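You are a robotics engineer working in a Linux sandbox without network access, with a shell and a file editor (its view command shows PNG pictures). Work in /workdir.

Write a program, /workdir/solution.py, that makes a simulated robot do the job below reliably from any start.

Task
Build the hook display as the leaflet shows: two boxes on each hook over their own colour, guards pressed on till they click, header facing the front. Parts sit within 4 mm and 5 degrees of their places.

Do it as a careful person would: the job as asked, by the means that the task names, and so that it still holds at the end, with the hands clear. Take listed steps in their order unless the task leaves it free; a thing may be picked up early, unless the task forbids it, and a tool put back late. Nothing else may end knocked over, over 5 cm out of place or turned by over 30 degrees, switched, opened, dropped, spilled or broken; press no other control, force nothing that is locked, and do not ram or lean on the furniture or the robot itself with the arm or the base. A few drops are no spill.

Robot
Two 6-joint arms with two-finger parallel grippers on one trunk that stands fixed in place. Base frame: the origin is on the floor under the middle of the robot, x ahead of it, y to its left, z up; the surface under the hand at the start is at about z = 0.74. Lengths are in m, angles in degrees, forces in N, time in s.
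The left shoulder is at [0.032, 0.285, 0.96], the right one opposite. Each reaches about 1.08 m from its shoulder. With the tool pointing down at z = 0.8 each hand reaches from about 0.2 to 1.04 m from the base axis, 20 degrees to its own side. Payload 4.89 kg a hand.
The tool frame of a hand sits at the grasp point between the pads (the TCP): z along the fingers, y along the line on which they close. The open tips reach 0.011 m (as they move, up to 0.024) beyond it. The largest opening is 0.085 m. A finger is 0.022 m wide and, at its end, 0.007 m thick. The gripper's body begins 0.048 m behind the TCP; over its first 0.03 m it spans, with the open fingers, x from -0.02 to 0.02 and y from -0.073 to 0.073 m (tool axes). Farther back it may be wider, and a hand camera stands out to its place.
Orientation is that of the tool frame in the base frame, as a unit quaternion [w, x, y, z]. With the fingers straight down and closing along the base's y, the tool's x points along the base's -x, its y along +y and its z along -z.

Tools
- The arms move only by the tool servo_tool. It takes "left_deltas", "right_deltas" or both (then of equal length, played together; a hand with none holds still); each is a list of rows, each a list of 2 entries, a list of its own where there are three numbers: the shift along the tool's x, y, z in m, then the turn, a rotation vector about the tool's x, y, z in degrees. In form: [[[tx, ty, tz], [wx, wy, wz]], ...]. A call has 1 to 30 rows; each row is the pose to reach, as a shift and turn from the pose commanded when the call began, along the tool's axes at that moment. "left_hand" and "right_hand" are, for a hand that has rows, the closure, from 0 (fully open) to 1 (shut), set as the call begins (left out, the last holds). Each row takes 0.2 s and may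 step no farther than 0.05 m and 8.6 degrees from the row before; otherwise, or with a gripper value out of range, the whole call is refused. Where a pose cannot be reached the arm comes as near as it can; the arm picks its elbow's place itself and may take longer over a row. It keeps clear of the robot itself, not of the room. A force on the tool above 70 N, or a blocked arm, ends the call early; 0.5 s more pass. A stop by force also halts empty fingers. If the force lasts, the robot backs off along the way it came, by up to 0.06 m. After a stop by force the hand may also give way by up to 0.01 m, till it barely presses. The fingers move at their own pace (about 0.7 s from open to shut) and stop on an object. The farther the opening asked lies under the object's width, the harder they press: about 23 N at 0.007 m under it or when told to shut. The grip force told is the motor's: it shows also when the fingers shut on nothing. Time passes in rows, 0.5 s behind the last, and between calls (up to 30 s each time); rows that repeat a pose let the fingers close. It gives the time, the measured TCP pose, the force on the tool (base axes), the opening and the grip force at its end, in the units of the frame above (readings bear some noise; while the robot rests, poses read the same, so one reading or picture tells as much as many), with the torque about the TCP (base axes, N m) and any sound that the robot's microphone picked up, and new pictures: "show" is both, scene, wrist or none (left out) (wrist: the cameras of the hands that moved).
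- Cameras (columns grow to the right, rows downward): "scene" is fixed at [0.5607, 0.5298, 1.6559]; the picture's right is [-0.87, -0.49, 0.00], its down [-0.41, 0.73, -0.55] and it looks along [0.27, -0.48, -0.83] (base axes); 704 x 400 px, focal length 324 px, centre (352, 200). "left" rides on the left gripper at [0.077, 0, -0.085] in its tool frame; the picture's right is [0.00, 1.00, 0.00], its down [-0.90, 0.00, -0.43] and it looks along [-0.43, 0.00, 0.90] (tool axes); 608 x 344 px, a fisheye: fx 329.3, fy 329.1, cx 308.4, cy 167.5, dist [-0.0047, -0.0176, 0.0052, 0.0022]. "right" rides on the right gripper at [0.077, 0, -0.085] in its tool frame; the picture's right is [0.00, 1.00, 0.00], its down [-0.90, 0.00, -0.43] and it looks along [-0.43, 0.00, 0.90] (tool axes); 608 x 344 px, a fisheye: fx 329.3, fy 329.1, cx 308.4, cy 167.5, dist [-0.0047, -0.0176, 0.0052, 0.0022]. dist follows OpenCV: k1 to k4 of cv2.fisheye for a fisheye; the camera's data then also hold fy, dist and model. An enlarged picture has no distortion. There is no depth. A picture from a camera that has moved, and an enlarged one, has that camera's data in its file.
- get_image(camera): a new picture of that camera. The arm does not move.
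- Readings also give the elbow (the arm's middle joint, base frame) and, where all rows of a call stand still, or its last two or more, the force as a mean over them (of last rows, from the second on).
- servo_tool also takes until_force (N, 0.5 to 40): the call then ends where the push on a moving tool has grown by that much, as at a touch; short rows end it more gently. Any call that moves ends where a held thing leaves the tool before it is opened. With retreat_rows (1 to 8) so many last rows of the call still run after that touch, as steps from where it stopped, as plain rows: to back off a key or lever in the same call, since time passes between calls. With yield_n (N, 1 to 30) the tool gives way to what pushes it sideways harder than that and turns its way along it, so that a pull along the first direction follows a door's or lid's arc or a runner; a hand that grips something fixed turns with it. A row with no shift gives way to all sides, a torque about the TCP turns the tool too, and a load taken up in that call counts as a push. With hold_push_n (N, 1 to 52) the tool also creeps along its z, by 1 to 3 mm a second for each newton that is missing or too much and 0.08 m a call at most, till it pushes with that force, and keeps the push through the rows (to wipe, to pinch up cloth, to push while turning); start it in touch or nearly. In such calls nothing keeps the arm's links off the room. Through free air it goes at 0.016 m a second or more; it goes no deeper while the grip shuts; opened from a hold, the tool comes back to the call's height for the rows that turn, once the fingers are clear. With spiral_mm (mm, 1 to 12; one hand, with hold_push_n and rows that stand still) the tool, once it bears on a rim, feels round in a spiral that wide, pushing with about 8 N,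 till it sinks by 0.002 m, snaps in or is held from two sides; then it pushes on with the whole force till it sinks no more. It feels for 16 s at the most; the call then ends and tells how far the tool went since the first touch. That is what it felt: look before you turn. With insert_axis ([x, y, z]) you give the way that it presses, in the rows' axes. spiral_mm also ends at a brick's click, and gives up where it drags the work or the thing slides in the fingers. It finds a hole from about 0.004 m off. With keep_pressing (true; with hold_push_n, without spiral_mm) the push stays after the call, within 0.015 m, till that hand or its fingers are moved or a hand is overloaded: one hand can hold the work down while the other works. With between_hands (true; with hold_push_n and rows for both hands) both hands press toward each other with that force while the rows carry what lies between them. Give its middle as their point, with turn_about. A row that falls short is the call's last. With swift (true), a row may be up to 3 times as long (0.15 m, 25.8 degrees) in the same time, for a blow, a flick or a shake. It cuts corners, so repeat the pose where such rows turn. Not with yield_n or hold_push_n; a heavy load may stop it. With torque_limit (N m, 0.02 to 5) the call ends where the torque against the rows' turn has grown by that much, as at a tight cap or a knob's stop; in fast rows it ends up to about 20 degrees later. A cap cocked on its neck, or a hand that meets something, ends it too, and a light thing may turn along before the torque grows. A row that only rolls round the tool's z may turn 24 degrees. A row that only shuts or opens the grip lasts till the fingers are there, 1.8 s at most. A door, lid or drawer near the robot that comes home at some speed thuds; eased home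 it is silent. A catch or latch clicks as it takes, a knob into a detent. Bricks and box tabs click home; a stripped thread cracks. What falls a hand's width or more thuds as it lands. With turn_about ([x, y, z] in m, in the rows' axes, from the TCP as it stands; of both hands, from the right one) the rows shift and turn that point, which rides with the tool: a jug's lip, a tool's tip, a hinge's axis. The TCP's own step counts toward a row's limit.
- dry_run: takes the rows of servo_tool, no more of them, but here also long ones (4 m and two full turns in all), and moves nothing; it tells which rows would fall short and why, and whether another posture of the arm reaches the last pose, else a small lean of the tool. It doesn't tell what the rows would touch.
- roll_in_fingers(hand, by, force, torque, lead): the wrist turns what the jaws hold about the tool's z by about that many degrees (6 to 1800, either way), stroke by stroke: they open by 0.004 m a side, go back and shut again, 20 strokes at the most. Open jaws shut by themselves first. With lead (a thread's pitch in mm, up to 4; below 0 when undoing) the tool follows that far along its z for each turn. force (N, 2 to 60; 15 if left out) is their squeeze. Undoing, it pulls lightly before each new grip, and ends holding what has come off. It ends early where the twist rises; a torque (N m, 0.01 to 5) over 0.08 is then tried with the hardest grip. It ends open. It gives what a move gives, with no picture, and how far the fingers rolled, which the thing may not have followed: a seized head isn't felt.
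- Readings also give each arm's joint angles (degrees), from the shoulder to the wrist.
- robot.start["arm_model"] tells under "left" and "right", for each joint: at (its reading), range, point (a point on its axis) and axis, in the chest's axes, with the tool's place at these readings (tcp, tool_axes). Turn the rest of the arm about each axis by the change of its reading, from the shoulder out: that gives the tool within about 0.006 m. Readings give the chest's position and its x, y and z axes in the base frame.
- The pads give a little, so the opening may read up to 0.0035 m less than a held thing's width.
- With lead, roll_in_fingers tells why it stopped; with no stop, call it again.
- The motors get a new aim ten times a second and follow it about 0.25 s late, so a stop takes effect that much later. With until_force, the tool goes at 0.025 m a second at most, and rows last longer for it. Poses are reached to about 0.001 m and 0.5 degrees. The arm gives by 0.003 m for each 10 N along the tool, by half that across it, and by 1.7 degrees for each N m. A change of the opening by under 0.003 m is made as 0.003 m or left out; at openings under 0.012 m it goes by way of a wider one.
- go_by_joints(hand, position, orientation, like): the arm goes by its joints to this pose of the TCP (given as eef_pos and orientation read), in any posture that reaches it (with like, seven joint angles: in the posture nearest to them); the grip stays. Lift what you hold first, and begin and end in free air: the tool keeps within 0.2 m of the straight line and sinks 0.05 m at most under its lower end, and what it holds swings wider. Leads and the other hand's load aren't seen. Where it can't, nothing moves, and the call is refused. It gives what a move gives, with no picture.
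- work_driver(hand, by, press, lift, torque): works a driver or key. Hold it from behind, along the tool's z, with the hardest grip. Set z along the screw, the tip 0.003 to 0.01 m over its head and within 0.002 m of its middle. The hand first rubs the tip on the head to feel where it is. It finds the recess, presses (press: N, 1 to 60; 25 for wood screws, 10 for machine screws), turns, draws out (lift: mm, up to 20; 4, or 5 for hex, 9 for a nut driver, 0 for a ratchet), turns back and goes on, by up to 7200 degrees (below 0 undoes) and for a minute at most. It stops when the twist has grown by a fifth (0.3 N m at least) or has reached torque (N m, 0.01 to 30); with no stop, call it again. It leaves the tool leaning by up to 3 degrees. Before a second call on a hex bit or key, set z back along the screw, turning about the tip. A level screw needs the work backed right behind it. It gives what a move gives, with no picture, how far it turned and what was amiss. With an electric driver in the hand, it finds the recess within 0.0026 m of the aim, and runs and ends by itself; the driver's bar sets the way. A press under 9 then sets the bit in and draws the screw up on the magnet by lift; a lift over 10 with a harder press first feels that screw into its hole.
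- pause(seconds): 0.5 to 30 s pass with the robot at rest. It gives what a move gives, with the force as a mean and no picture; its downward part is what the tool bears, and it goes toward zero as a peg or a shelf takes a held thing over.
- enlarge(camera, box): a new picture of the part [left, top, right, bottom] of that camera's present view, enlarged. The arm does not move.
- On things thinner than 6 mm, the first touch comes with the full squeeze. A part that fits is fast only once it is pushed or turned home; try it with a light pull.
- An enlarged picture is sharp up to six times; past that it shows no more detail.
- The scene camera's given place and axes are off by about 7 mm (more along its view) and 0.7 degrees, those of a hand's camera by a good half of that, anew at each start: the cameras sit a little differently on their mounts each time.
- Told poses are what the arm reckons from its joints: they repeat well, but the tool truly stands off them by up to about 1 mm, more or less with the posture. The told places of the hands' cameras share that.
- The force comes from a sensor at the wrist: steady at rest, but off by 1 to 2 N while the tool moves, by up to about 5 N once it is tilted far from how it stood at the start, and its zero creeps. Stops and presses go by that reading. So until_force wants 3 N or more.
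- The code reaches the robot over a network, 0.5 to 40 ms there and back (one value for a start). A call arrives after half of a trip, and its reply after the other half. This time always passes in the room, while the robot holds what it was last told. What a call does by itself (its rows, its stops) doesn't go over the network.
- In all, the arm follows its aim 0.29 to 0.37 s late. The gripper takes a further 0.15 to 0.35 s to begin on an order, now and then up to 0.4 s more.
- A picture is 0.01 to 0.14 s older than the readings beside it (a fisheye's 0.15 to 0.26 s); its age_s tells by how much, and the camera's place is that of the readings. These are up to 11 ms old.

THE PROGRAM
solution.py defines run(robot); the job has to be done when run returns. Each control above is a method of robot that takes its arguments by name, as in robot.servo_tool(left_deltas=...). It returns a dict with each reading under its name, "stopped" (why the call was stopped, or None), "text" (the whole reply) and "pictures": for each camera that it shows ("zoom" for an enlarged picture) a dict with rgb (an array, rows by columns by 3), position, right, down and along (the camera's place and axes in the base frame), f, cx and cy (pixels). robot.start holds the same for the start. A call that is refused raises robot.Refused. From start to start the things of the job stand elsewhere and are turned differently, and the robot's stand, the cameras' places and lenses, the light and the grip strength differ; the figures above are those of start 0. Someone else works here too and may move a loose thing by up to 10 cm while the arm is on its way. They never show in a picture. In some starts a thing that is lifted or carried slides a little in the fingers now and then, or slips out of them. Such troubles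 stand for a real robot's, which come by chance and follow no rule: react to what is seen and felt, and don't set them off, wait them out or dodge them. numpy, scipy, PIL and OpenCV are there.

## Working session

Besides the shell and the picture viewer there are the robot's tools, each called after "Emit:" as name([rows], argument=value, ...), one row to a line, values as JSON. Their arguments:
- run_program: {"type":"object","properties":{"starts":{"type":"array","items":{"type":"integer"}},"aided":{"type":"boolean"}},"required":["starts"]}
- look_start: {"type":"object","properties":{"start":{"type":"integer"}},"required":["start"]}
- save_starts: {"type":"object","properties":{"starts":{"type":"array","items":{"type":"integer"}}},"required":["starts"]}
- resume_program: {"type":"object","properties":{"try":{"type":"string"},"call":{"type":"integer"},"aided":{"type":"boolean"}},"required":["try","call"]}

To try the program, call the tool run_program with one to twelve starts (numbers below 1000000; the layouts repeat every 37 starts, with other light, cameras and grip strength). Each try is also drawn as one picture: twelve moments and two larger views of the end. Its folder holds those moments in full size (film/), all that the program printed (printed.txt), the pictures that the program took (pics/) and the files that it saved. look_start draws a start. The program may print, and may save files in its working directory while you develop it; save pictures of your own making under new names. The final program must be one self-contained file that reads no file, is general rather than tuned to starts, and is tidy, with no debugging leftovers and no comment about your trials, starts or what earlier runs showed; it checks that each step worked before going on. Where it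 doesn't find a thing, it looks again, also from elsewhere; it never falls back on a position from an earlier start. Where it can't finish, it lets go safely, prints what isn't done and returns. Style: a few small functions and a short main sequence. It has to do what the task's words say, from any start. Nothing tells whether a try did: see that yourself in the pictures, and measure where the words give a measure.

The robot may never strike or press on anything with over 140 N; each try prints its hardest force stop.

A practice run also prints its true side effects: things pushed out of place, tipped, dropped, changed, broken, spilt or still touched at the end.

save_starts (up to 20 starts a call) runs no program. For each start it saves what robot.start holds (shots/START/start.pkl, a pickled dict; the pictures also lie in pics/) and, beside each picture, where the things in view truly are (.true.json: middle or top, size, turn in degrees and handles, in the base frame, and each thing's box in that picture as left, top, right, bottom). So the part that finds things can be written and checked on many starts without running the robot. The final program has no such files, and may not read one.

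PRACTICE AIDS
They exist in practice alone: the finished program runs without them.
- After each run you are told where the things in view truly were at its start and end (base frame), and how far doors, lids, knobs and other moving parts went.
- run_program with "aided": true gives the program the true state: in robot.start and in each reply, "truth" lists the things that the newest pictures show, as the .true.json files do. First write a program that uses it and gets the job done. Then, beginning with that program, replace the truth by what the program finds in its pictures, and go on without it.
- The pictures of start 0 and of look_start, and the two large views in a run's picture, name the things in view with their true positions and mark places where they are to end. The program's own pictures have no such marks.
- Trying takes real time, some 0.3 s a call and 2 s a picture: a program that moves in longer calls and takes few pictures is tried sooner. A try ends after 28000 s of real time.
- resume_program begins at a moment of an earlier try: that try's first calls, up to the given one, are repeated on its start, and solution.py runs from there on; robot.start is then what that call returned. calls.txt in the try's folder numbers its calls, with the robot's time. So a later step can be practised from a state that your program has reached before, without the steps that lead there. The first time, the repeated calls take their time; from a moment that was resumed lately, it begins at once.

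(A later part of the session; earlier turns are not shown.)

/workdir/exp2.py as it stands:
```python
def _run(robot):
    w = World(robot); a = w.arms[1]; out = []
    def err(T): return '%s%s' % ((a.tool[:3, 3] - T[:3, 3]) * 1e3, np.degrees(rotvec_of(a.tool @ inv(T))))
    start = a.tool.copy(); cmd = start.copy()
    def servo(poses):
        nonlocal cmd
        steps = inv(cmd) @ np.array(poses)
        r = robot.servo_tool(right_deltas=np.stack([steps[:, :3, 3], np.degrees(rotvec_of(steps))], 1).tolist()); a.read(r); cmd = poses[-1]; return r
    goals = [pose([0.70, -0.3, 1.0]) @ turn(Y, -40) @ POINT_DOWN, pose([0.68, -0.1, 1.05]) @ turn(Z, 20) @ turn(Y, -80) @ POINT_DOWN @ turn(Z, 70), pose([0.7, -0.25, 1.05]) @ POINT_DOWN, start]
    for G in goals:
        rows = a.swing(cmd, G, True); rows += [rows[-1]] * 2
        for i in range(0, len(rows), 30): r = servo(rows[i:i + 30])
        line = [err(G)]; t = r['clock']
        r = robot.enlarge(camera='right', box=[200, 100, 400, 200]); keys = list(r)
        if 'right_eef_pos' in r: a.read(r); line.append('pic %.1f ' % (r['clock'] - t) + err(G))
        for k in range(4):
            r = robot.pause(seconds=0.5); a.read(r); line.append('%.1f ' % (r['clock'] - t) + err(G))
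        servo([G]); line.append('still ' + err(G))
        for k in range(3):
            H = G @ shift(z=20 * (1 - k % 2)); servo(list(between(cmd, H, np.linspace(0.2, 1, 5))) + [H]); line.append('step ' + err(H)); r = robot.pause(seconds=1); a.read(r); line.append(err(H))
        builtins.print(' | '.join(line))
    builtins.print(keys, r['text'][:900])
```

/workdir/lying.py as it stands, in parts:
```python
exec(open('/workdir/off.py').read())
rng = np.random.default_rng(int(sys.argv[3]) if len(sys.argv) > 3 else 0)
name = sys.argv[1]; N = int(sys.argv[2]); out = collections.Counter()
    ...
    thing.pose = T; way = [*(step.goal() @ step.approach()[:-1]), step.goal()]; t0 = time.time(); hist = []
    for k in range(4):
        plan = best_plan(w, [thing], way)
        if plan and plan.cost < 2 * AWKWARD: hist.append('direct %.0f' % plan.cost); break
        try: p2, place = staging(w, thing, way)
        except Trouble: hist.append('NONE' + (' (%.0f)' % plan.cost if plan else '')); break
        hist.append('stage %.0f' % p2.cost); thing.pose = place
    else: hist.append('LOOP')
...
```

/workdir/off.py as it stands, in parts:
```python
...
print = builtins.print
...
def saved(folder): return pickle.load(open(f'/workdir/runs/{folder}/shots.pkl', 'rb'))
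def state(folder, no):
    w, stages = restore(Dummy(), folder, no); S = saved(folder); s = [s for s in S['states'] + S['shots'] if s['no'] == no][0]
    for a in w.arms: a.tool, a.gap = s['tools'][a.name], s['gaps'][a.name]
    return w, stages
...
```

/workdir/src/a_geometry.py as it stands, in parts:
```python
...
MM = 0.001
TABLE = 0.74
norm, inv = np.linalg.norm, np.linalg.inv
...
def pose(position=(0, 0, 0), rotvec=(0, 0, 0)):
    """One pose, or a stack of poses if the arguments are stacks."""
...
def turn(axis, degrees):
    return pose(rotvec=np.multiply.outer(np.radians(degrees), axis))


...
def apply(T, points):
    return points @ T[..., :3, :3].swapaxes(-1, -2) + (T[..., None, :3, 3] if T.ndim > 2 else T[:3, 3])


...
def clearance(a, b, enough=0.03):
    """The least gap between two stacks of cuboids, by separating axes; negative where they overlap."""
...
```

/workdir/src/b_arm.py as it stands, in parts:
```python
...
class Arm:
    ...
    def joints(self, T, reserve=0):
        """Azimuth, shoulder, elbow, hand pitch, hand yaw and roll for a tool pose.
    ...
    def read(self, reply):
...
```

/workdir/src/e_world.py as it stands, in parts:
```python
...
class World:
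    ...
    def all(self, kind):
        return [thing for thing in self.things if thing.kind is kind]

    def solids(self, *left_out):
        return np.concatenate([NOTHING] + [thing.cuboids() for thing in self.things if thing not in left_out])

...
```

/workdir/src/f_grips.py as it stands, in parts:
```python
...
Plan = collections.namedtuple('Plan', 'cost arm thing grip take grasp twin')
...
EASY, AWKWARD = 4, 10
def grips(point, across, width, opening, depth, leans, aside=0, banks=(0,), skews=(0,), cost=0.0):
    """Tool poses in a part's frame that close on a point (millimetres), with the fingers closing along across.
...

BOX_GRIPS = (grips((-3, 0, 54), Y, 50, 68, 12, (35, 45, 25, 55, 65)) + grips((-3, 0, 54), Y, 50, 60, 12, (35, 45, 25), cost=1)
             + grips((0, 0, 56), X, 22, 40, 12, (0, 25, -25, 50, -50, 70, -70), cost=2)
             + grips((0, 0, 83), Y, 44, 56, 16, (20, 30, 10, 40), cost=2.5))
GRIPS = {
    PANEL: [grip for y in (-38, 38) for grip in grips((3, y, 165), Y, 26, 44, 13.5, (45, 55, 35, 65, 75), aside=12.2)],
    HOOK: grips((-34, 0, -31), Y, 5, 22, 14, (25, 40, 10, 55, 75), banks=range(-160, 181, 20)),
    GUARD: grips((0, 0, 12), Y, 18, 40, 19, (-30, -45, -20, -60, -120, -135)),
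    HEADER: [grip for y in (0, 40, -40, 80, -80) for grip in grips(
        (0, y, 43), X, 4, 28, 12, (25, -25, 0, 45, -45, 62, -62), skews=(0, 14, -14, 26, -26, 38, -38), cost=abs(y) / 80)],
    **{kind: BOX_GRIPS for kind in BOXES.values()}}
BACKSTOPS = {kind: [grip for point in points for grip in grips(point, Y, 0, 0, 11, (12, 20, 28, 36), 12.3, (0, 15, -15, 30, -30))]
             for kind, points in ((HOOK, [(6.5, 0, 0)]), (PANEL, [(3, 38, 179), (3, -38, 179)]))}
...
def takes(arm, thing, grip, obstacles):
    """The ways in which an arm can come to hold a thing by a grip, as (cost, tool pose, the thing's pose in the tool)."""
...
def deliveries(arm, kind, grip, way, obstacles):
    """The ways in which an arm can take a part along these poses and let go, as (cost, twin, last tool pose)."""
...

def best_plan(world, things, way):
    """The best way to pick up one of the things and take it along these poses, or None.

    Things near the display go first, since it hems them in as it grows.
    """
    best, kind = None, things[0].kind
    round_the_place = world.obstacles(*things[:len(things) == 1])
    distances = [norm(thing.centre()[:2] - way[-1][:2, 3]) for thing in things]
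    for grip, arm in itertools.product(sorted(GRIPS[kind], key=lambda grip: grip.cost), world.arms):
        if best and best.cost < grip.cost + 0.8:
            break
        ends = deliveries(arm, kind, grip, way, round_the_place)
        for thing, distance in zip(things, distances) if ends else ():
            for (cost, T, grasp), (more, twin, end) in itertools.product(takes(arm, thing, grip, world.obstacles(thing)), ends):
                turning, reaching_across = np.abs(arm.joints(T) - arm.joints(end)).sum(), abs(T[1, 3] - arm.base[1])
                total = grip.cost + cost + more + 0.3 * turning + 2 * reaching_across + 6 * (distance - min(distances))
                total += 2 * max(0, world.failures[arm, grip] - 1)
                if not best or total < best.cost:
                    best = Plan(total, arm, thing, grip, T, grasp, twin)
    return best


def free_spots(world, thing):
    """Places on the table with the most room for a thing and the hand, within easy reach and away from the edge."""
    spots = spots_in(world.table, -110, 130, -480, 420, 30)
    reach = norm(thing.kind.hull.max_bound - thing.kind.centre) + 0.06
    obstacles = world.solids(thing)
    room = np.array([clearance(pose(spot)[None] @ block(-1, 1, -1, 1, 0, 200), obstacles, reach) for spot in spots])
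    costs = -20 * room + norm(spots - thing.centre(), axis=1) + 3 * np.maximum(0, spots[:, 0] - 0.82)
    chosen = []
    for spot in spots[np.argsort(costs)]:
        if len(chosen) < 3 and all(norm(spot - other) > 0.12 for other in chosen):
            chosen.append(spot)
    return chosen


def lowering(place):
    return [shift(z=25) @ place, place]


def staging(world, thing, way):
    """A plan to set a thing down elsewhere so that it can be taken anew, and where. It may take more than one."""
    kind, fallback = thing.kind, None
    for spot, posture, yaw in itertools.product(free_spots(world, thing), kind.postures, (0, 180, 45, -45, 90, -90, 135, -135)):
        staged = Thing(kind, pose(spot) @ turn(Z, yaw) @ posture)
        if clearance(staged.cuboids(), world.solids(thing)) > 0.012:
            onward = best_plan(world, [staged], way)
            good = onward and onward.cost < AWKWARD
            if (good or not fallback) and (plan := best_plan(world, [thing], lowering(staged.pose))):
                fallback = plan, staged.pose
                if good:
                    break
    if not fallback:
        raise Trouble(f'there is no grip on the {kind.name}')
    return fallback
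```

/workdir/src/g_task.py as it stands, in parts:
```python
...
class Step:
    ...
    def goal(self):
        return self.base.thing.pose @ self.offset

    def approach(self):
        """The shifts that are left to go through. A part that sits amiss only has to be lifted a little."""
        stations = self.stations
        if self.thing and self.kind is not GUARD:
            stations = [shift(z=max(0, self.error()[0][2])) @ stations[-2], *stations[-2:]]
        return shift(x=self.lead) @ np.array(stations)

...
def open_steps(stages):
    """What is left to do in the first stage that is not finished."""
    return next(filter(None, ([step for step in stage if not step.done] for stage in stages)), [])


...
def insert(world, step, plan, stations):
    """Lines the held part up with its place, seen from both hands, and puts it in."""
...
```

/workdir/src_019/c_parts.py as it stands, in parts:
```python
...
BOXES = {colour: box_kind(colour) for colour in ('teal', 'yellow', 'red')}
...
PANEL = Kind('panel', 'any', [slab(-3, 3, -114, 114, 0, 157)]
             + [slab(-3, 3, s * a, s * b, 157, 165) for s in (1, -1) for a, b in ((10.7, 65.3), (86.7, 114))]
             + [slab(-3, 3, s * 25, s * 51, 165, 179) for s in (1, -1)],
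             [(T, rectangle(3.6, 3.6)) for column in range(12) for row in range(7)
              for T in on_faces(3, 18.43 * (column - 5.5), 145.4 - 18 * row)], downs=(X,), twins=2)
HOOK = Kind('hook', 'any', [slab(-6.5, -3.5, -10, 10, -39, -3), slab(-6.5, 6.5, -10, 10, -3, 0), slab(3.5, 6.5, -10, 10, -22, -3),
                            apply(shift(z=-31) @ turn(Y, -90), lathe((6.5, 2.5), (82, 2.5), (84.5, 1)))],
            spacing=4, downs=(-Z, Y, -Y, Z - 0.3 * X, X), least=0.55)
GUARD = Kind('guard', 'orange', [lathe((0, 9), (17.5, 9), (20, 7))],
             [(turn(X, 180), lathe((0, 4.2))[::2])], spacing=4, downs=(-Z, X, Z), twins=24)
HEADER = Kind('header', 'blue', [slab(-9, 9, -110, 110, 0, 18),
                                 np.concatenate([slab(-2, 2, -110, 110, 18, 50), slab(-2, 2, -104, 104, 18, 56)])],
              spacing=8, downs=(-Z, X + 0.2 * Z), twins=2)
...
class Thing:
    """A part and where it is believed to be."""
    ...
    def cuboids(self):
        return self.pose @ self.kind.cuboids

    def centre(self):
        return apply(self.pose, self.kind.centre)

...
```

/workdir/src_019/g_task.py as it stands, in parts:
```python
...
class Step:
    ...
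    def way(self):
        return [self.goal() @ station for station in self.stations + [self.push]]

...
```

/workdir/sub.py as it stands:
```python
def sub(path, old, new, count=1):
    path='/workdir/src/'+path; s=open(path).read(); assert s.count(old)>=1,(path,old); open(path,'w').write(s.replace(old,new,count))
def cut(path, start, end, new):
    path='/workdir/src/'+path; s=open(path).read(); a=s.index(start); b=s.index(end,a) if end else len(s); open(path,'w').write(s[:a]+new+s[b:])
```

```bash
cd /workdir && python3 - <<'E'
import sys; sys.path.insert(0,'/workdir')
from sub import *
f='f_grips.py'
cut(f,"def best_plan","def free_spots",'''def choices(world, kind):
    """Every grip on a kind of part with either arm, the best first."""
    return list(itertools.product(sorted(GRIPS[kind], key=lambda grip: grip.cost), world.arms))


def best_plan(world, things, way, among=None):
    """The best way to pick up one of the things and take it along these poses, or None.

    Things near the display go first, since it hems them in as it grows.
    """
    best, kind = None, things[0].kind
    round_the_place = world.obstacles(*things[:len(things) == 1])
    distances = [norm(thing.centre()[:2] - way[-1][:2, 3]) for thing in things]
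    for grip, arm in choices(world, kind) if among is None else among:
        if best and best.cost < grip.cost + 0.8:
            break
        ends = deliveries(arm, kind, grip, way, round_the_place)
        for thing, distance in zip(things, distances) if ends else ():
            for (cost, T, grasp), (more, twin, end) in itertools.product(takes(arm, thing, grip, world.obstacles(thing)), ends):
                turning, reaching_across = np.abs(arm.joints(T) - arm.joints(end)).sum(), abs(T[1, 3] - arm.base[1])
                total = grip.cost + cost + more + 0.3 * turning + 2 * reaching_across + 6 * (distance - min(distances))
                total += 2 * max(0, world.failures[arm, grip] - 1)
                if not best or total < best.cost:
                    best = Plan(total, arm, thing, grip, T, grasp, twin)
    return best


''')
cut(f,"def staging",None,'''def staging(world, thing, way):
    """A plan to set a thing down elsewhere so that it can be taken anew, and where; or None."""
    kind, obstacles, options = thing.kind, world.obstacles(thing), []
    lifting = [(grip, arm) for grip, arm in choices(world, kind) if takes(arm, thing, grip, obstacles)]
    delivering = [(grip, arm) for grip, arm in choices(world, kind) if deliveries(arm, kind, grip, way, obstacles)]
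    for spot, posture, yaw in itertools.product(free_spots(world, thing), kind.postures, (0, 180, 45, -45, 90, -90, 135, -135)):
        staged = Thing(kind, pose(spot) @ turn(Z, yaw) @ posture)
        if clearance(staged.cuboids(), world.solids(thing)) > 0.012:
            if plan := best_plan(world, [thing], lowering(staged.pose), lifting):
                onward = best_plan(world, [staged], way, delivering)
                options.append((onward.cost if onward else 100, plan, staged.pose))
                if options[-1][0] < AWKWARD:
                    break
    return min(options, key=lambda option: option[0])[1:] if options else None
''')
sub(f,"    GUARD: grips((0, 0, 12), Y, 18, 40, 19, (-30, -45, -20, -60, -120, -135)),","    GUARD: grips((0, 0, 12), Y, 18, 40, 19, (-30, -45, -20, -60, -75)) + grips((0, 0, 7), Y, 18, 34, 20, (-135, -150, -110), cost=2),",1)
E
python3 - <<'E'
s=open('/workdir/lying.py').read()
s=s.replace("""        try: p2, place = staging(w, thing, way)
        except Trouble: hist.append('NONE' + (' (%.0f)' % plan.cost if plan else '')); break
""","""        r = staging(w, thing, way)
        if not r: hist.append('NONE' + (' (%.0f)' % plan.cost if plan else '')); break
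        p2, place = r
""").replace("hist.append('stage %.0f' % p2.cost)","hist.append('stage %.0f to %d' % (p2.cost, np.argmin([abs(P[2, :3] - place[2, :3]).sum() for P in kind.postures])))").replace("for k in range(4):","for k in range(3):")
open('/workdir/lying.py','w').write(s)
E
export OMP_NUM_THREADS=1; (timeout 560 python3 lying.py hook 60 0 v > v/hook.txt 2>&1 & timeout 560 python3 lying.py guard 45 0 v > v/guard.txt 2>&1; wait); cut -c11-130 v/hook.txt | sort -k3,3 -s; echo; grep -v "\['direct [0-9]*'\]" v/guard.txt | cut -c1-130
```

```text
8 posture 0 at [  47.4 -186.6] yaw -29 ['NONE'] 1 s
7 posture 0 at [ -77.2 -178.4] yaw -156 ['direct 2'] 0 s
8 posture 0 at [ -15.4 -175.1] yaw 120 ['direct 2'] 0 s
7 posture 0 at [ -35.9 -207.6] yaw -170 ['NONE'] 1 s
8 posture 0 at [  20.9 -186.3] yaw 66 ['direct 3'] 0 s
7 posture 0 at [ -18.2 -218.3] yaw -65 ['direct 2'] 0 s
8 posture 0 at [  67.6 -179.8] yaw -96 ['NONE'] 1 s
6 posture 0 at [  13.7 -292.8] yaw 33 ['direct 2'] 0 s
8 posture 0 at [ -16.9 -188.8] yaw 149 ['direct 2'] 0 s
6 posture 0 at [ -12.6 -219.4] yaw 12 ['direct 2'] 0 s
5 posture 0 at [ -61.8 -191.5] yaw 176 ['direct 2'] 0 s
7 posture 0 at [105.4 -67.9] yaw 6 ['NONE'] 1 s
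5 posture 1 at [108.4 -51.8] yaw 13 ['NONE'] 1 s
6 posture 1 at [  41.  -224.7] yaw 135 ['stage 14 to 1', 'stage 4 to 1', 'stage 4 to 1', 'LOOP'] 51 s
8 posture 1 at [ -51.4 -244. ] yaw 121 ['NONE'] 1 s
4 posture 1 at [  50.  -184.1] yaw 89 ['NONE'] 1 s
6 posture 1 at [  97.1 -130.5] yaw -19 ['NONE'] 1 s
7 posture 1 at [ -41.7 -174.5] yaw 116 ['stage 4 to 1', 'stage 4 to 1', 'stage 4 to 1', 'LOOP'] 41 s
8 posture 1 at [  46.8 -191. ] yaw 70 ['stage 7 to 1', 'stage 4 to 1', 'stage 4 to 1', 'LOOP'] 41 s
8 posture 1 at [  53.2 -187.4] yaw -164 ['stage 5 to 1', 'stage 4 to 1', 'stage 4 to 1', 'LOOP'] 30 s
5 posture 1 at [ -38.1 -190.5] yaw -46 ['stage 6 to 1', 'stage 4 to 1', 'stage 4 to 1', 'LOOP'] 28 s
8 posture 1 at [  22.4 -198.1] yaw 84 ['NONE'] 1 s
8 posture 1 at [ -91.7 -344.3] yaw -18 ['stage 5 to 1', 'stage 4 to 1', 'stage 4 to 1', 'LOOP'] 25 s
6 posture 1 at [  38.4 -238.8] yaw 140 ['NONE'] 1 s
8 posture 1 at [ -74.9 -287.7] yaw -18 ['stage 5 to 1', 'stage 4 to 1', 'stage 4 to 1', 'LOOP'] 38 s
4 posture 1 at [  60.1 -183.1] yaw 93 ['NONE'] 1 s
4 posture 2 at [ -16.8 -192.6] yaw 59 ['stage 5 to 2', 'stage 4 to 2', 'stage 4 to 2', 'LOOP'] 48 s
5 posture 2 at [ -42.4 -170. ] yaw -60 ['stage 6 to 2', 'stage 4 to 2', 'stage 4 to 2', 'LOOP'] 26 s
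7 posture 2 at [ -17.7 -189.5] yaw -142 ['stage 7 to 2', 'stage 4 to 2', 'stage 4 to 2', 'LOOP'] 23 s
8 posture 2 at [  -6.8 -232.1] yaw 128 ['stage 5 to 2', 'stage 4 to 2', 'stage 4 to 2', 'LOOP'] 24 s
4 posture 2 at [ -11.8 -223. ] yaw -167 ['NONE'] 1 s
7 posture 2 at [  88.4 -136.7] yaw -14 ['NONE'] 1 s
8 posture 2 at [  93.8 -189.5] yaw -41 ['stage 6 to 2', 'stage 4 to 2', 'stage 4 to 2', 'LOOP'] 32 s
8 posture 2 at [ -10.9 -183.6] yaw 40 ['stage 5 to 2', 'stage 4 to 2', 'stage 4 to 2', 'LOOP'] 27 s
6 posture 2 at [ -37.3 -194.5] yaw 49 ['stage 5 to 2', 'stage 4 to 2', 'stage 4 to 2', 'LOOP'] 40 s
5 posture 3 at [89.1 11.7] yaw -6 ['NONE'] 1 s
8 posture 3 at [  85.  -188.9] yaw 16 ['NONE'] 1 s
4 posture 3 at [ 85.  -98.4] yaw 179 ['NONE'] 1 s
8 posture 3 at [  10.2 -191.1] yaw -92 ['stage 7 to 3', 'stage 5 to 3', 'stage 5 to 3', 'LOOP'] 21 s
6 posture 3 at [  14.3 -357.6] yaw 5 ['stage 6 to 3', 'stage 6 to 4', 'direct 2'] 10 s
4 posture 3 at [ -27.4 -265.9] yaw -67 ['stage 8 to 4', 'direct 2'] 4 s
8 posture 3 at [ -29.4 -167.8] yaw -123 ['stage 10 to 4', 'direct 2'] 6 s
4 posture 4 at [  55.2 -180.1] yaw -23 ['direct 3'] 1 s
8 posture 4 at [   4. -196.] yaw 90 ['direct 2'] 0 s
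5 posture 4 at [ -40.8 -167.7] yaw -13 ['direct 2'] 0 s
6 posture 4 at [  35.6 -232.2] yaw 34 ['direct 2'] 0 s
5 posture 4 at [ -55.1 -170.7] yaw -81 ['direct 2'] 0 s
6 posture 4 at [  11.1 -294.9] yaw 14 ['direct 2'] 0 s
4 posture 4 at [  54.2 -185.1] yaw 30 ['direct 2'] 0 s
5 posture 4 at [  99.2 -208.4] yaw -165 ['direct 2'] 0 s
7 posture 4 at [  16.7 -158.3] yaw 133 ['stage 6 to 4', 'direct 2'] 4 s
8 posture 4 at [  33.9 -198.1] yaw -132 ['direct 4'] 1 s
7 posture 4 at [   8.8 -153.5] yaw -117 ['direct 2'] 0 s
4 posture 4 at [ -39.2 -275.4] yaw -19 ['direct 2'] 0 s
4 posture 4 at [  40.5 -149.4] yaw 121 ['direct 8'] 1 s
5 posture 4 at [ -29.7 -198.5] yaw 110 ['direct 2'] 0 s
6 posture 4 at [  28.5 -284.8] yaw 13 ['direct 2'] 0 s
5 posture 4 at [ -41.5 -194.7] yaw 130 ['direct 2'] 0 s

022_start45 posture 2 at [ -49.5 -394.7] yaw 124 ['stage 4 to 1', 'direct 3'] 19 s
022_start46 posture 2 at [ -77.8 -225.1] yaw 24 ['stage 4 to 1', 'direct 2'] 6 s
022_start38 posture 2 at [ -95.6 -216.6] yaw -85 ['stage 4 to 1', 'direct 3'] 4 s
022_start46 posture 2 at [ -36.5 -158.5] yaw 79 ['stage 4 to 1', 'direct 3'] 4 s
022_start47 posture 2 at [ -56.1 -213.9] yaw 61 ['stage 4 to 1', 'direct 3'] 4 s
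022_start48 posture 2 at [ -28.8 -260.5] yaw -169 ['stage 4 to 1', 'direct 3'] 4 s
022_start46 posture 2 at [ -35.  -335.7] yaw 66 ['stage 4 to 1', 'direct 3'] 16 s
022_start47 posture 2 at [ -44.9 -317.1] yaw 36 ['stage 3 to 1', 'direct 2'] 4 s
022_start38 posture 1 at [ -73.2 -167.1] yaw -161 ['stage 4 to 1', 'direct 3'] 4 s
022_start46 posture 2 at [ -11.1 -305.5] yaw -142 ['stage 4 to 1', 'direct 3'] 4 s
(np.int64(0), 'direct') 10
(np.int64(1), 'direct') 19
(np.int64(1), 'stage direct') 1
(np.int64(2), 'direct') 6
(np.int64(2), 'stage direct') 9
```

```bash
cd /workdir && cat > t1.py <<'E'
exec(open('/workdir/off.py').read())
F='022_start45'
for s in [s for s in saved(F)['states'] if s['tag']=='work'][1:4]:
    w,stages=state(F,s['no']); step=open_steps(stages)[0]
    thing=[t for t in w.all(HOOK) if not t.on_display][0]
    way=[*(step.goal() @ step.approach()[:-1]), step.goal()]
    leans=(25,40,10,55,75,90); banks=range(-160,181,20)
    print(step.name, 'deliveries; banks', list(banks))
    for lean in leans:
        print('%3d'%lean, ' '.join(''.join(a.name[0] if any(deliveries(a,HOOK,g,way,w.obstacles(thing)) for g in grips((-34,0,-31),Y,5,22,14,(lean,),banks=(b,))) else '.' for a in w.arms) for b in banks))
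for pi in (1,3,0):
  P=HOOK.postures[pi]; print('posture',pi, 'rod heights', apply(P,np.array([(-10,0,-31),(-34,0,-31),(-84,0,-31)])*MM)[:,2]*1e3)
  for lean in (-30,-10,0,10,25,40,55,75):
    row=[]
    for b in banks:
        n=0
        for yaw in range(0,360,90):
            thing.pose=pose([0.72,-0.4,TABLE])@turn(Z,yaw)@P
            n+=any(takes(a,thing,g,w.furniture) for a in w.arms for g in grips((-34,0,-31),Y,5,22,14,(lean,),banks=(b,)))
        row.append(' %s'%(n or '.'))
    print('%3d'%lean,' '.join(row))
E
python3 t1.py
```

```text
hook over teal deliveries; banks [-160, -140, -120, -100, -80, -60, -40, -20, 0, 20, 40, 60, 80, 100, 120, 140, 160, 180]
 25 .. .. .. .. .. lr lr lr lr lr .r .r .. .. .. .. .. ..
 40 .. .. .. .. .. l. l. lr lr lr lr .r .. .. .. .. .. ..
 10 .. .. .. .. .. l. lr lr lr .r .r .. .. .. .. .. .. ..
 55 .. .. .. .. .. l. l. lr lr .r .r .r .r .. .. .. .. ..
 75 .. .. .. .. .. .r .r .r .r .r .r .r .. .. .. .. .. ..
 90 .. .. .. .. .. .. .. .. .. .. .. .. .. .. .. .. .. ..
hook over yellow deliveries; banks [-160, -140, -120, -100, -80, -60, -40, -20, 0, 20, 40, 60, 80, 100, 120, 140, 160, 180]
 25 .. .. .. .. .. .. .. lr lr .r .r .r .. .. .. .. .. ..
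 40 .. .. .. .. .. .. .. lr lr lr lr .r .. .. .. .. .. ..
 10 .. .. .. .. .. .. lr lr .r .r .r .r .. .. .. .. .. ..
 55 .. .. .. .. .. .. .. lr lr lr .r .r .r .. .. .. .. ..
 75 .. .. .. .. .. .r .r .r .r .r lr lr .. .. .. .. .. ..
 90 .. .. .. .. .. .. .. .. .. .. .. .. .. .. .. .. .. ..
hook over red deliveries; banks [-160, -140, -120, -100, -80, -60, -40, -20, 0, 20, 40, 60, 80, 100, 120, 140, 160, 180]
 25 .. .. .. .. .. .. .. lr .r .r .r .r .. .. .. .. .. ..
 40 .. .. .. .. .. .. .. lr lr .r .r .r .. .. .. .. .. ..
 10 .. .. .. .. .. .. lr lr .r .r .r .r .. .. .. .. .. ..
 55 .. .. .. .. .. .. .. lr lr lr .r .r .r .. .. .. .. ..
 75 .. .. .. .. .r lr lr lr lr lr .r .. .. .. .. .. .. ..
 90 .. .. .. .. .. .. .. .. .. .. .. .. .. .. .. .. .. ..
posture 1 rod heights [10. 10. 10.]
-30  .  .  .  .  .  .  .  .  .  .  .  .  .  .  .  .  .  .
-10  .  .  .  .  .  .  .  .  .  .  .  .  4  4  .  .  .  .
  0  .  .  .  .  .  .  .  .  .  .  .  .  4  4  .  .  .  .
 10  .  .  .  .  .  .  .  .  .  .  .  .  4  4  .  .  .  .
 25  .  .  .  .  .  .  .  .  .  .  .  .  .  .  .  .  .  .
 40  .  .  .  .  .  .  .  .  .  .  .  .  .  .  .  .  .  .
 55  .  .  .  .  .  .  .  .  .  .  .  .  .  .  .  .  .  .
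 75  .  .  .  .  .  .  .  .  .  .  .  .  .  .  .  .  .  .
posture 3 rod heights [27.8 19.3  1.6]
-30  4  4  .  .  .  .  .  .  .  .  .  .  .  .  .  4  4  4
-10  4  4  .  .  .  .  .  .  .  .  .  .  .  .  .  4  4  4
  0  4  4  .  .  .  .  .  .  .  .  .  .  .  .  .  4  4  4
 10  4  4  .  .  .  .  .  .  .  .  .  .  .  .  .  4  4  4
 25  3  .  .  .  .  .  .  .  .  .  .  .  .  .  .  .  2  3
 40  1  .  .  .  .  .  .  .  .  .  .  .  .  .  .  .  2  2
 55  .  .  .  .  .  .  .  .  .  .  .  .  .  .  .  .  .  .
 75  .  .  .  .  .  .  .  .  .  .  .  .  .  .  .  .  .  .
posture 0 rod heights [8. 8. 8.]
-30  .  .  .  .  .  .  .  .  .  .  .  .  .  .  .  .  .  .
-10  .  .  .  .  .  .  .  .  4  .  .  .  .  .  .  .  .  .
  0  .  .  .  .  .  .  .  .  4  .  .  .  .  .  .  .  .  .
 10  .  .  .  .  .  .  .  .  4  .  .  .  .  .  .  .  .  .
 25  .  .  .  .  .  .  .  .  4  .  .  .  .  .  .  .  .  .
 40  .  .  .  .  .  .  .  .  .  .  .  .  .  .  .  .  .  .
 55  .  .  .  .  .  .  .  .  .  .  .  .  .  .  .  .  .  .
 75  .  .  .  .  .  .  .  .  .  .  .  .  .  .  .  .  .  .
```

```bash
cd /workdir && python3 - <<'E'
import sys; sys.path.insert(0,'/workdir')
from sub import *
f='f_grips.py'
sub(f,"    HOOK: grips((-34, 0, -31), Y, 5, 22, 14, (25, 40, 10, 55, 75), banks=range(-160, 181, 20)),",
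"""    HOOK: grips((-34, 0, -31), Y, 5, 22, 14, (25, 40, 10, 55, 75), banks=range(-60, 61, 20)) + SADDLE_GRIPS,""",1)
sub(f,"GRIPS = {\n","""SADDLE_GRIPS = [grip for side in (1, -1) for z, leans in ((-6, (45, 30, 60, 10, 80)), (-15, (135, 120, 150, 100)))
                for grip in grips((0, -4 * side, z), X, 13, 28, 17, side * np.array(leans), cost=2)]
GRIPS = {
""",1)
E
export OMP_NUM_THREADS=1; (timeout 560 python3 lying.py hook 80 0 v > v/hook.txt 2>&1 & (timeout 200 python3 lying.py box 48 0 v > v/box.txt 2>&1; timeout 350 python3 lying.py panel 18 0 v > v/panel.txt 2>&1) ; wait); grep -v "\['direct [0-9]*'\]" v/hook.txt | cut -c1-130 | sort -k3,3 -s; echo; grep -v "\['direct [0-9]*'\]" v/box.txt | cut -c1-130; echo; cat v/panel.txt
```

```text
022_start47 posture 0 at [ -35.9 -207.6] yaw -170 ['stage 3 to 0', 'direct 2'] 2 s
022_start48 posture 0 at [  67.6 -179.8] yaw -96 ['stage 4 to 0', 'direct 2'] 2 s
022_start47 posture 0 at [105.4 -67.9] yaw 6 ['NONE'] 1 s
022_start44 posture 0 at [  93.2 -135.6] yaw 172 ['NONE'] 1 s
022_start47 posture 0 at [  95.2 -101.2] yaw -178 ['NONE'] 1 s
022_start38 posture 0 at [  -7.5 -276.4] yaw -159 ['NONE'] 1 s
022_start45 posture 1 at [108.4 -51.8] yaw 13 ['NONE'] 1 s
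022_start46 posture 1 at [  41.  -224.7] yaw 135 ['stage 4 to 1', 'direct 6'] 2 s
022_start48 posture 1 at [ -51.4 -244. ] yaw 121 ['stage 4 to 0', 'direct 2'] 2 s
022_start44 posture 1 at [  50.  -184.1] yaw 89 ['stage 4 to 1', 'direct 6'] 3 s
022_start46 posture 1 at [  97.1 -130.5] yaw -19 ['NONE'] 1 s
022_start47 posture 1 at [ -41.7 -174.5] yaw 116 ['stage 5 to 1', 'direct 6'] 3 s
022_start38 posture 1 at [  46.8 -191. ] yaw 70 ['stage 4 to 1', 'direct 6'] 2 s
022_start48 posture 1 at [  53.2 -187.4] yaw -164 ['NONE'] 1 s
022_start45 posture 1 at [ -38.1 -190.5] yaw -46 ['NONE'] 1 s
022_start48 posture 1 at [  22.4 -198.1] yaw 84 ['stage 5 to 1', 'direct 6'] 3 s
022_start38 posture 1 at [ -91.7 -344.3] yaw -18 ['stage 4 to 0', 'direct 2'] 2 s
022_start46 posture 1 at [  38.4 -238.8] yaw 140 ['stage 4 to 1', 'direct 6'] 2 s
022_start44 posture 1 at [  60.1 -183.1] yaw 93 ['stage 4 to 1', 'direct 7'] 5 s
022_start44 posture 1 at [118.4  -6.2] yaw -37 ['NONE'] 1 s
022_start44 posture 1 at [ -30.6 -239.6] yaw 140 ['NONE'] 1 s
(np.int64(1), 'direct') 1
(np.int64(2), 'direct') 1
(np.int64(0), 'direct') 12
(np.int64(3), 'NONE') 13
(np.int64(4), 'direct') 18
022_start44 posture 2 at [ -16.8 -192.6] yaw 59 ['NONE'] 1 s
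022_start47 posture 2 at [ -17.7 -189.5] yaw -142 ['stage 7 to 2', 'stage 21 to 0', 'direct 4'] 17 s
022_start38 posture 2 at [  -6.8 -232.1] yaw 128 ['stage 4 to 2', 'stage 4 to 0', 'direct 2'] 13 s
022_start44 posture 2 at [ -11.8 -223. ] yaw -167 ['stage 4 to 2', 'direct 8'] 13 s
022_start47 posture 2 at [  88.4 -136.7] yaw -14 ['NONE'] 1 s
022_start38 posture 2 at [  93.8 -189.5] yaw -41 ['stage 23 to 2', 'stage 4 to 0', 'direct 2'] 11 s
022_start38 posture 2 at [ -10.9 -183.6] yaw 40 ['stage 4 to 0', 'direct 2'] 1 s
022_start46 posture 2 at [ -37.3 -194.5] yaw 49 ['stage 4 to 0', 'direct 2'] 2 s
022_start47 posture 2 at [ -27.7 -172.2] yaw 123 ['stage 4 to 0', 'direct 2'] 2 s
022_start38 posture 2 at [  63.3 -173.2] yaw 130 ['NONE'] 1 s
022_start47 posture 2 at [ -83.1 -154. ] yaw -132 ['stage 5 to 2', 'direct 7'] 13 s
022_start45 posture 3 at [89.1 11.7] yaw -6 ['NONE'] 1 s
022_start38 posture 3 at [  85.  -188.9] yaw 16 ['NONE'] 1 s
022_start44 posture 3 at [ 85.  -98.4] yaw 179 ['NONE'] 1 s
022_start38 posture 3 at [  10.2 -191.1] yaw -92 ['NONE'] 1 s
022_start46 posture 3 at [  14.3 -357.6] yaw 5 ['NONE'] 1 s
022_start44 posture 3 at [ -27.4 -265.9] yaw -67 ['NONE'] 1 s
022_start48 posture 3 at [ -29.4 -167.8] yaw -123 ['NONE'] 1 s
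022_start48 posture 3 at [  79.8 -234.4] yaw 10 ['NONE'] 1 s
022_start38 posture 3 at [  14.8 -198.7] yaw -12 ['NONE'] 1 s
022_start44 posture 3 at [  29.9 -189.9] yaw -21 ['NONE'] 1 s
022_start45 posture 3 at [112.7  84.3] yaw -15 ['NONE'] 1 s
022_start46 posture 3 at [  12.  -178.3] yaw -68 ['NONE'] 1 s
022_start38 posture 3 at [ 102.5 -158.4] yaw -60 ['NONE'] 1 s
(np.int64(2), 'NONE') 3
(np.int64(4), 'NONE') 3
022_start47 posture 4 at [  16.7 -158.3] yaw 133 ['NONE'] 1 s
022_start46 posture 4 at [139.8 -15.7] yaw 124 ['NONE'] 1 s
022_start46 posture 4 at [116.6 -93. ] yaw -119 ['NONE'] 1 s
(np.int64(0), 'NONE') 4
(np.int64(1), 'NONE') 6
(np.int64(0), 'stage direct') 2
(np.int64(1), 'stage direct') 9
(np.int64(2), 'stage direct') 5
(np.int64(2), 'stage stage direct') 3

022_start44 posture 0 at [ 37.8 212. ] yaw 166 ['stage 3 to 0', 'direct 1'] 1 s
022_start45 posture 2 at [ 46.4 232.6] yaw 50 ['stage 5 to 0', 'direct 2'] 1 s
022_start46 posture 2 at [ 65.  178.5] yaw 112 ['NONE'] 1 s
022_start47 posture 1 at [ 11.  192.5] yaw -155 ['NONE'] 1 s
022_start38 posture 1 at [ 36.4 389.6] yaw 29 ['NONE'] 1 s
022_start44 posture 2 at [ 78.2 183.8] yaw -110 ['stage 6 to 0', 'direct 2'] 1 s
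022_start47 posture 1 at [ 34.4 405.6] yaw 22 ['NONE'] 1 s
022_start44 posture 2 at [ 18.7 231.1] yaw -157 ['stage 4 to 0', 'direct 2'] 1 s
022_start46 posture 1 at [-25.3 200.5] yaw -170 ['NONE'] 1 s
022_start44 posture 2 at [-189.9  154.9] yaw 53 ['stage 4 to 0', 'direct 2'] 1 s
022_start45 posture 2 at [124.3 232.9] yaw 8 ['stage 6 to 0', 'direct 2'] 1 s
022_start46 posture 2 at [-126.9   56.6] yaw 113 ['stage 6 to 0', 'direct 2'] 1 s
022_start38 posture 0 at [-65.9 194.1] yaw 18 ['stage 3 to 0', 'direct 2'] 1 s
022_start44 posture 1 at [-137.3   44. ] yaw 35 ['NONE'] 1 s
022_start46 posture 2 at [119.2  54. ] yaw 49 ['NONE'] 1 s
022_start47 posture 2 at [ 46.  240.3] yaw -124 ['NONE'] 1 s
022_start48 posture 2 at [-64.5 295.4] yaw 104 ['stage 7 to 2', 'stage 8 to 2', 'stage 8 to 2', 'LOOP'] 8 s
022_start44 posture 2 at [-58.1 311.6] yaw 35 ['stage 5 to 0', 'direct 1'] 1 s
022_start44 posture 2 at [-43.5 176.8] yaw -60 ['NONE'] 1 s
022_start46 posture 1 at [ 70.2 179.6] yaw -143 ['NONE'] 1 s
022_start47 posture 2 at [ 76.9 210.6] yaw 174 ['stage 4 to 2', 'stage 5 to 0', 'direct 3'] 4 s
022_start48 posture 1 at [ 81.6 162.3] yaw -109 ['NONE'] 1 s
(np.int64(0), 'direct') 19
(np.int64(0), 'stage direct') 2
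(np.int64(1), 'NONE') 7
(np.int64(1), 'direct') 7
(np.int64(2), 'NONE') 4
(np.int64(2), 'stage direct') 7
(np.int64(2), 'stage stage direct') 1
(np.int64(2), 'stage stage stage LOOP') 1
```

```bash
cd /workdir && python3 - <<'E'
import sys; sys.path.insert(0,'/workdir')
from sub import *
f='f_grips.py'
cut(f,"BOX_GRIPS = ","BACKSTOPS = ",'''def box_grips():
    """By the sides, the faces or the tab; and spare ones for a box that lies among other things."""
    yield from grips((-3, 0, 54), Y, 50, 68, 12, (35, 45, 25, 55, 65))
    yield from grips((-3, 0, 54), Y, 50, 60, 12, (35, 45, 25), cost=1)
    yield from grips((0, 0, 56), X, 22, 40, 12, (0, 25, -25, 50, -50, 70, -70), cost=2)
    yield from grips((0, 0, 83), Y, 44, 56, 16, (20, 30, 10, 40), cost=2.5)
    for z, side in itertools.product((54, 35, 16), (1, -1)):
        yield from grips((-3 * side, 0, z), Y, 50, 60, 14, side * np.array([90, 70, 110, 130]), cost=5)
        yield from grips((0, -14 * side, z), X, 22, 34, 14, side * np.array([90, 50, 70, 110, 130]), cost=5)


def hook_grips():
    """By the rod; and by the saddle or the rod's end for a hook that lies on the table."""
    yield from grips((-34, 0, -31), Y, 5, 22, 14, (25, 40, 10, 55, 75), banks=range(-60, 61, 20))
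    for side in (1, -1):
        yield from grips((0, -4 * side, -6), X, 13, 28, 17, side * np.array([45, 30, 60, 10, 80]), cost=2)
        yield from grips((0, -4 * side, -15), X, 13, 24, 17, side * np.array([135, 120, 150, 100]), cost=3)
    yield from grips((-5, 0, -32), Y, 20, 32, 16, (135, 160, 180, -160, -135), cost=4)
    for x in (-34, -65):
        yield from grips((x, 0, -31), Y, 5, 16, 18, (0, 20, -20, 40), banks=(0, 90, -90, 75, -75, 105, -105, 180), cost=4)


def header_grips():
    """By the sign's faces; and by the rail for a header that lies flat."""
    for y in (0, 40, -40, 80, -80):
        yield from grips((0, y, 43), X, 4, 28, 12, (25, -25, 0, 45, -45, 62, -62), skews=(0, 14, -14, 26, -26, 38, -38), cost=abs(y) / 80)


GRIPS = {PANEL: [grip for y in (-38, 38) for grip in grips((3, y, 165), Y, 26, 44, 13.5, (45, 55, 35, 65, 75), aside=12.2)],
         GUARD: grips((0, 0, 12), Y, 18, 40, 19, (-30, -45, -20, -60, -75)) + grips((0, 0, 7), Y, 18, 34, 20, (-135, -150, -110), cost=2),
         HOOK: list(hook_grips()), HEADER: list(header_grips()), **dict.fromkeys(BOXES.values(), list(box_grips()))}
''')
sub(f,"len(chosen) < 3","len(chosen) < 4",1)
s=open('/workdir/lying.py').read()
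s=s.replace("hist.append('NONE' + (' (%.0f)' % plan.cost if plan else ''))","hist.append('NONE %d lifts' % sum(bool(takes(a, thing, g, w.obstacles(thing))) for g, a in choices(w, kind)) + (' (%.0f)' % plan.cost if plan else '') + ' near %.0f' % (clearance(thing.cuboids(), w.obstacles(thing)[np.arange(len(w.obstacles(thing))) > 0], 0.1) * 1e3))")
open('/workdir/lying.py','w').write(s)
E
export OMP_NUM_THREADS=1; (timeout 560 python3 lying.py hook 80 0 v > v/hook.txt 2>&1 & timeout 500 python3 lying.py box 60 0 v > v/box.txt 2>&1 ; wait); grep -E "NONE|LOOP|^\(" v/hook.txt | cut -c1-130 ; echo; grep -E "NONE|LOOP|^\(" v/box.txt | cut -c1-130
```

```text
022_start45 posture 1 at [108.4 -51.8] yaw 13 ['NONE 0 lifts near 9'] 1 s
022_start46 posture 1 at [  97.1 -130.5] yaw -19 ['NONE 0 lifts near 3'] 1 s
022_start45 posture 3 at [89.1 11.7] yaw -6 ['NONE 0 lifts near 6'] 1 s
022_start38 posture 3 at [  85.  -188.9] yaw 16 ['stage 6 to 3', 'stage 4 to 3', 'stage 4 to 3', 'LOOP'] 44 s
022_start46 posture 3 at [  14.3 -357.6] yaw 5 ['stage 5 to 3', 'stage 5 to 3', 'stage 5 to 3', 'LOOP'] 40 s
022_start47 posture 0 at [105.4 -67.9] yaw 6 ['NONE 0 lifts near 10'] 1 s
022_start48 posture 3 at [  79.8 -234.4] yaw 10 ['stage 8 to 3', 'stage 4 to 3', 'stage 4 to 3', 'LOOP'] 51 s
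022_start46 posture 4 at [139.8 -15.7] yaw 124 ['NONE 0 lifts near 39'] 1 s
022_start47 posture 0 at [  95.2 -101.2] yaw -178 ['NONE 0 lifts near 9'] 1 s
022_start38 posture 3 at [  14.8 -198.7] yaw -12 ['stage 7 to 3', 'stage 4 to 3', 'stage 4 to 3', 'LOOP'] 48 s
022_start45 posture 3 at [112.7  84.3] yaw -15 ['NONE 0 lifts near 22'] 1 s
022_start46 posture 3 at [  12.  -178.3] yaw -68 ['stage 7 to 3', 'stage 4 to 3', 'stage 4 to 3', 'LOOP'] 40 s
022_start44 posture 1 at [118.4  -6.2] yaw -37 ['NONE 0 lifts near 3'] 1 s
(np.int64(0), 'NONE') 2
(np.int64(0), 'direct') 15
(np.int64(0), 'stage direct') 1
(np.int64(1), 'NONE') 3
(np.int64(1), 'direct') 1
(np.int64(1), 'stage direct') 12
(np.int64(2), 'direct') 1
(np.int64(2), 'stage direct') 9
(np.int64(2), 'stage stage direct') 2
(np.int64(3), 'NONE') 2
(np.int64(3), 'stage direct') 5
(np.int64(3), 'stage stage direct') 1
(np.int64(3), 'stage stage stage LOOP') 5
(np.int64(4), 'NONE') 1
(np.int64(4), 'direct') 18
(np.int64(4), 'stage direct') 2

022_start46 posture 2 at [119.2  54. ] yaw 49 ['NONE 0 lifts near 8'] 1 s
022_start47 posture 2 at [ 46.  240.3] yaw -124 ['NONE 0 lifts near 2'] 1 s
022_start48 posture 1 at [ 81.6 162.3] yaw -109 ['stage 7 to 1', 'stage 2 to 1', 'stage 2 to 1', 'LOOP'] 14 s
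022_start45 posture 1 at [ 86.6 231.6] yaw 143 ['NONE 0 lifts near 13'] 1 s
022_start47 posture 2 at [103.6 157.2] yaw -150 ['NONE 0 lifts near 5'] 1 s
(np.int64(0), 'direct') 20
(np.int64(0), 'stage direct') 2
(np.int64(1), 'NONE') 1
(np.int64(1), 'direct') 11
(np.int64(1), 'stage direct') 6
(np.int64(1), 'stage stage stage LOOP') 1
(np.int64(2), 'NONE') 3
(np.int64(2), 'stage direct') 13
(np.int64(2), 'stage stage direct') 3
```

```bash
cd /workdir && cat > t1.py <<'E'
exec(open('/workdir/off.py').read())
F='022_start46'
s=[s for s in saved(F)['states'] if s['tag']=='work'][2]
w,stages=state(F,s['no']); step=open_steps(stages)[0]
thing=[t for t in w.all(HOOK) if not t.on_display][0]
spots=free_spots(w,thing); print([ (p*1e3).astype(int) for p in spots])
def desc(g): return 'c%.1f w%d z%s' % (g.cost, g.width*1e3, np.round(g.held[:3,2],1))
for yaw in (0,90,180,270):
    thing.pose=pose(spots[0])@turn(Z,yaw)@HOOK.postures[3]
    L=[(g,a) for g,a in choices(w,HOOK) if takes(a,thing,g,w.obstacles(thing))]
    print(yaw,len(L))
    for g,a in L[::2]:
        ok=[sum(bool(deliveries(a,HOOK,g,lowering(pose(spots[0])@turn(Z,y)@P),w.obstacles(thing))) for y in range(0,360,45)) for P in HOOK.postures]
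        if yaw in (0,90): print('   ',a.name,desc(g),ok)
E
python3 t1.py
```

```text
[array([ 792, -528,  740]), array([ 732, -408,  740]), array([ 942, -528,  740]), array([882, 341, 740])]
0 14
    right c4.3 w20 z[0. 0. 1.] [0, 0, 0, 8, 0]
    right c4.6 w20 z[-0.7  0.   0.7] [0, 0, 0, 6, 0]
    right c4.9 w20 z[-0.3  0.   0.9] [0, 0, 0, 8, 0]
    right c8.5 w5 z[0. 0. 1.] [0, 0, 0, 8, 0]
    right c8.8 w5 z[-0.3  0.   0.9] [0, 0, 0, 8, 0]
    right c8.9 w5 z[0. 0. 1.] [0, 0, 0, 8, 0]
    right c9.2 w5 z[-0.3  0.   0.9] [0, 0, 0, 8, 0]
90 16
    right c4.2 w20 z[0.3 0.  0.9] [0, 0, 0, 4, 0]
    right c4.5 w20 z[-0.3  0.   0.9] [0, 0, 0, 8, 0]
    right c4.7 w20 z[0. 0. 1.] [0, 0, 0, 8, 0]
    right c8.5 w5 z[0. 0. 1.] [0, 0, 0, 8, 0]
    right c8.7 w5 z[0.3 0.  0.9] [0, 0, 0, 3, 1]
    right c8.8 w5 z[-0.3  0.   0.9] [0, 0, 0, 8, 0]
    right c8.9 w5 z[0. 0. 1.] [0, 0, 0, 7, 0]
    right c9.2 w5 z[-0.3  0.   0.9] [0, 0, 0, 8, 0]
180 16
270 12
```

```bash
cd /workdir && python3 - <<'E'
import sys; sys.path.insert(0,'/workdir')
from sub import *
f='f_grips.py'
sub(f,"banks=range(-60, 61, 20))","banks=range(-160, 181, 20))",1)
sub(f,"banks=(0, 90, -90, 75, -75, 105, -105, 180), cost=4)","banks=(0, 90, -90, 75, -75, 105, -105, 180), cost=2)",1)
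sub(f,"options.append((onward.cost if onward else 100, plan, staged.pose))","options.append((onward.cost if onward else 100 - norm(staged.pose[2, :3] - thing.pose[2, :3]).clip(0, 0.5), plan, staged.pose))",1)
E
cat > t1.py <<'E'
exec(open('/workdir/off.py').read())
F='022_start48'
for s in [s for s in saved(F)['states'] if s['tag']=='work']:
    w,stages=state(F,s['no']); st=open_steps(stages)
    if st and st[0].kind.name.endswith('box') and not st[0].thing:
        step=st[0]; thing=[t for t in w.all(step.kind) if not t.on_display][0]
        way=[*(step.goal() @ step.approach()[:-1]), step.goal()]
        D=[(g,a) for g,a in choices(w,step.kind) if deliveries(a,step.kind,g,way,w.obstacles(thing))]
        print(s['no'],step.name,len(D),[(a.name[0],GRIPS[step.kind].index(g)) for g,a in D][:14], [(p*1e3).astype(int).tolist()[:2] for p in free_spots(w,thing)])
E
export OMP_NUM_THREADS=1; (timeout 560 python3 lying.py hook 80 0 v > v/hook.txt 2>&1 & python3 t1.py ; wait); grep -E "LOOP|^\(" v/hook.txt | cut -c1-130
```

```text
113 rear teal box 44 [('l', 0), ('r', 0), ('l', 2), ('r', 2), ('l', 4), ('r', 4), ('l', 1), ('r', 1), ('l', 3), ('r', 3), ('l', 5), ('r', 5), ('l', 10), ('r', 10)] [[716, -478], [746, 301], [866, -478], [896, 211]]
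132 rear yellow box 44 [('l', 0), ('r', 0), ('l', 2), ('r', 2), ('l', 4), ('r', 4), ('l', 1), ('r', 1), ('l', 3), ('r', 3), ('l', 5), ('r', 5), ('l', 10), ('r', 10)] [[746, -478], [866, -478], [746, 301], [896, 211]]
151 rear red box 52 [('l', 0), ('r', 0), ('l', 2), ('r', 2), ('l', 4), ('r', 4), ('l', 1), ('r', 1), ('l', 3), ('r', 3), ('l', 5), ('r', 5), ('l', 10), ('r', 10)] [[776, 301], [746, -478], [686, 391], [896, 241]]
170 front teal box 61 [('l', 0), ('r', 0), ('l', 2), ('r', 2), ('l', 4), ('r', 4), ('l', 1), ('r', 1), ('l', 6), ('r', 6), ('l', 3), ('r', 3), ('l', 8), ('r', 8)] [[686, 391], [686, 241], [716, -478], [806, 361]]
188 front yellow box 56 [('l', 0), ('r', 0), ('l', 2), ('r', 2), ('l', 4), ('r', 4), ('l', 1), ('r', 1), ('l', 6), ('r', 6), ('l', 3), ('r', 3), ('l', 8), ('r', 8)] [[686, 271], [716, 391], [746, -478], [866, -478]]
207 front yellow box 56 [('l', 0), ('r', 0), ('l', 2), ('r', 2), ('l', 4), ('r', 4), ('l', 1), ('r', 1), ('l', 6), ('r', 6), ('l', 3), ('r', 3), ('l', 8), ('r', 8)] [[776, 271], [746, 391], [746, -478], [896, 211]]
221 front yellow box 56 [('l', 0), ('r', 0), ('l', 2), ('r', 2), ('l', 4), ('r', 4), ('l', 1), ('r', 1), ('l', 6), ('r', 6), ('l', 3), ('r', 3), ('l', 8), ('r', 8)] [[776, 271], [746, 391], [716, -478], [896, 211]]
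022_start38 posture 3 at [  85.  -188.9] yaw 16 ['stage 6 to 3', 'stage 4 to 3', 'stage 4 to 3', 'LOOP'] 49 s
022_start46 posture 3 at [  14.3 -357.6] yaw 5 ['stage 5 to 3', 'stage 5 to 3', 'stage 5 to 3', 'LOOP'] 43 s
022_start48 posture 3 at [  79.8 -234.4] yaw 10 ['stage 8 to 3', 'stage 4 to 3', 'stage 4 to 3', 'LOOP'] 56 s
022_start46 posture 3 at [  12.  -178.3] yaw -68 ['stage 7 to 3', 'stage 4 to 3', 'stage 4 to 3', 'LOOP'] 65 s
(np.int64(0), 'NONE') 2
(np.int64(0), 'direct') 15
(np.int64(0), 'stage direct') 1
(np.int64(1), 'NONE') 3
(np.int64(1), 'direct') 1
(np.int64(1), 'stage direct') 12
(np.int64(2), 'direct') 1
(np.int64(2), 'stage direct') 9
(np.int64(2), 'stage stage direct') 2
(np.int64(3), 'NONE') 2
(np.int64(3), 'stage direct') 6
(np.int64(3), 'stage stage direct') 1
(np.int64(3), 'stage stage stage LOOP') 4
(np.int64(4), 'NONE') 1
(np.int64(4), 'direct') 18
(np.int64(4), 'stage direct') 2
```

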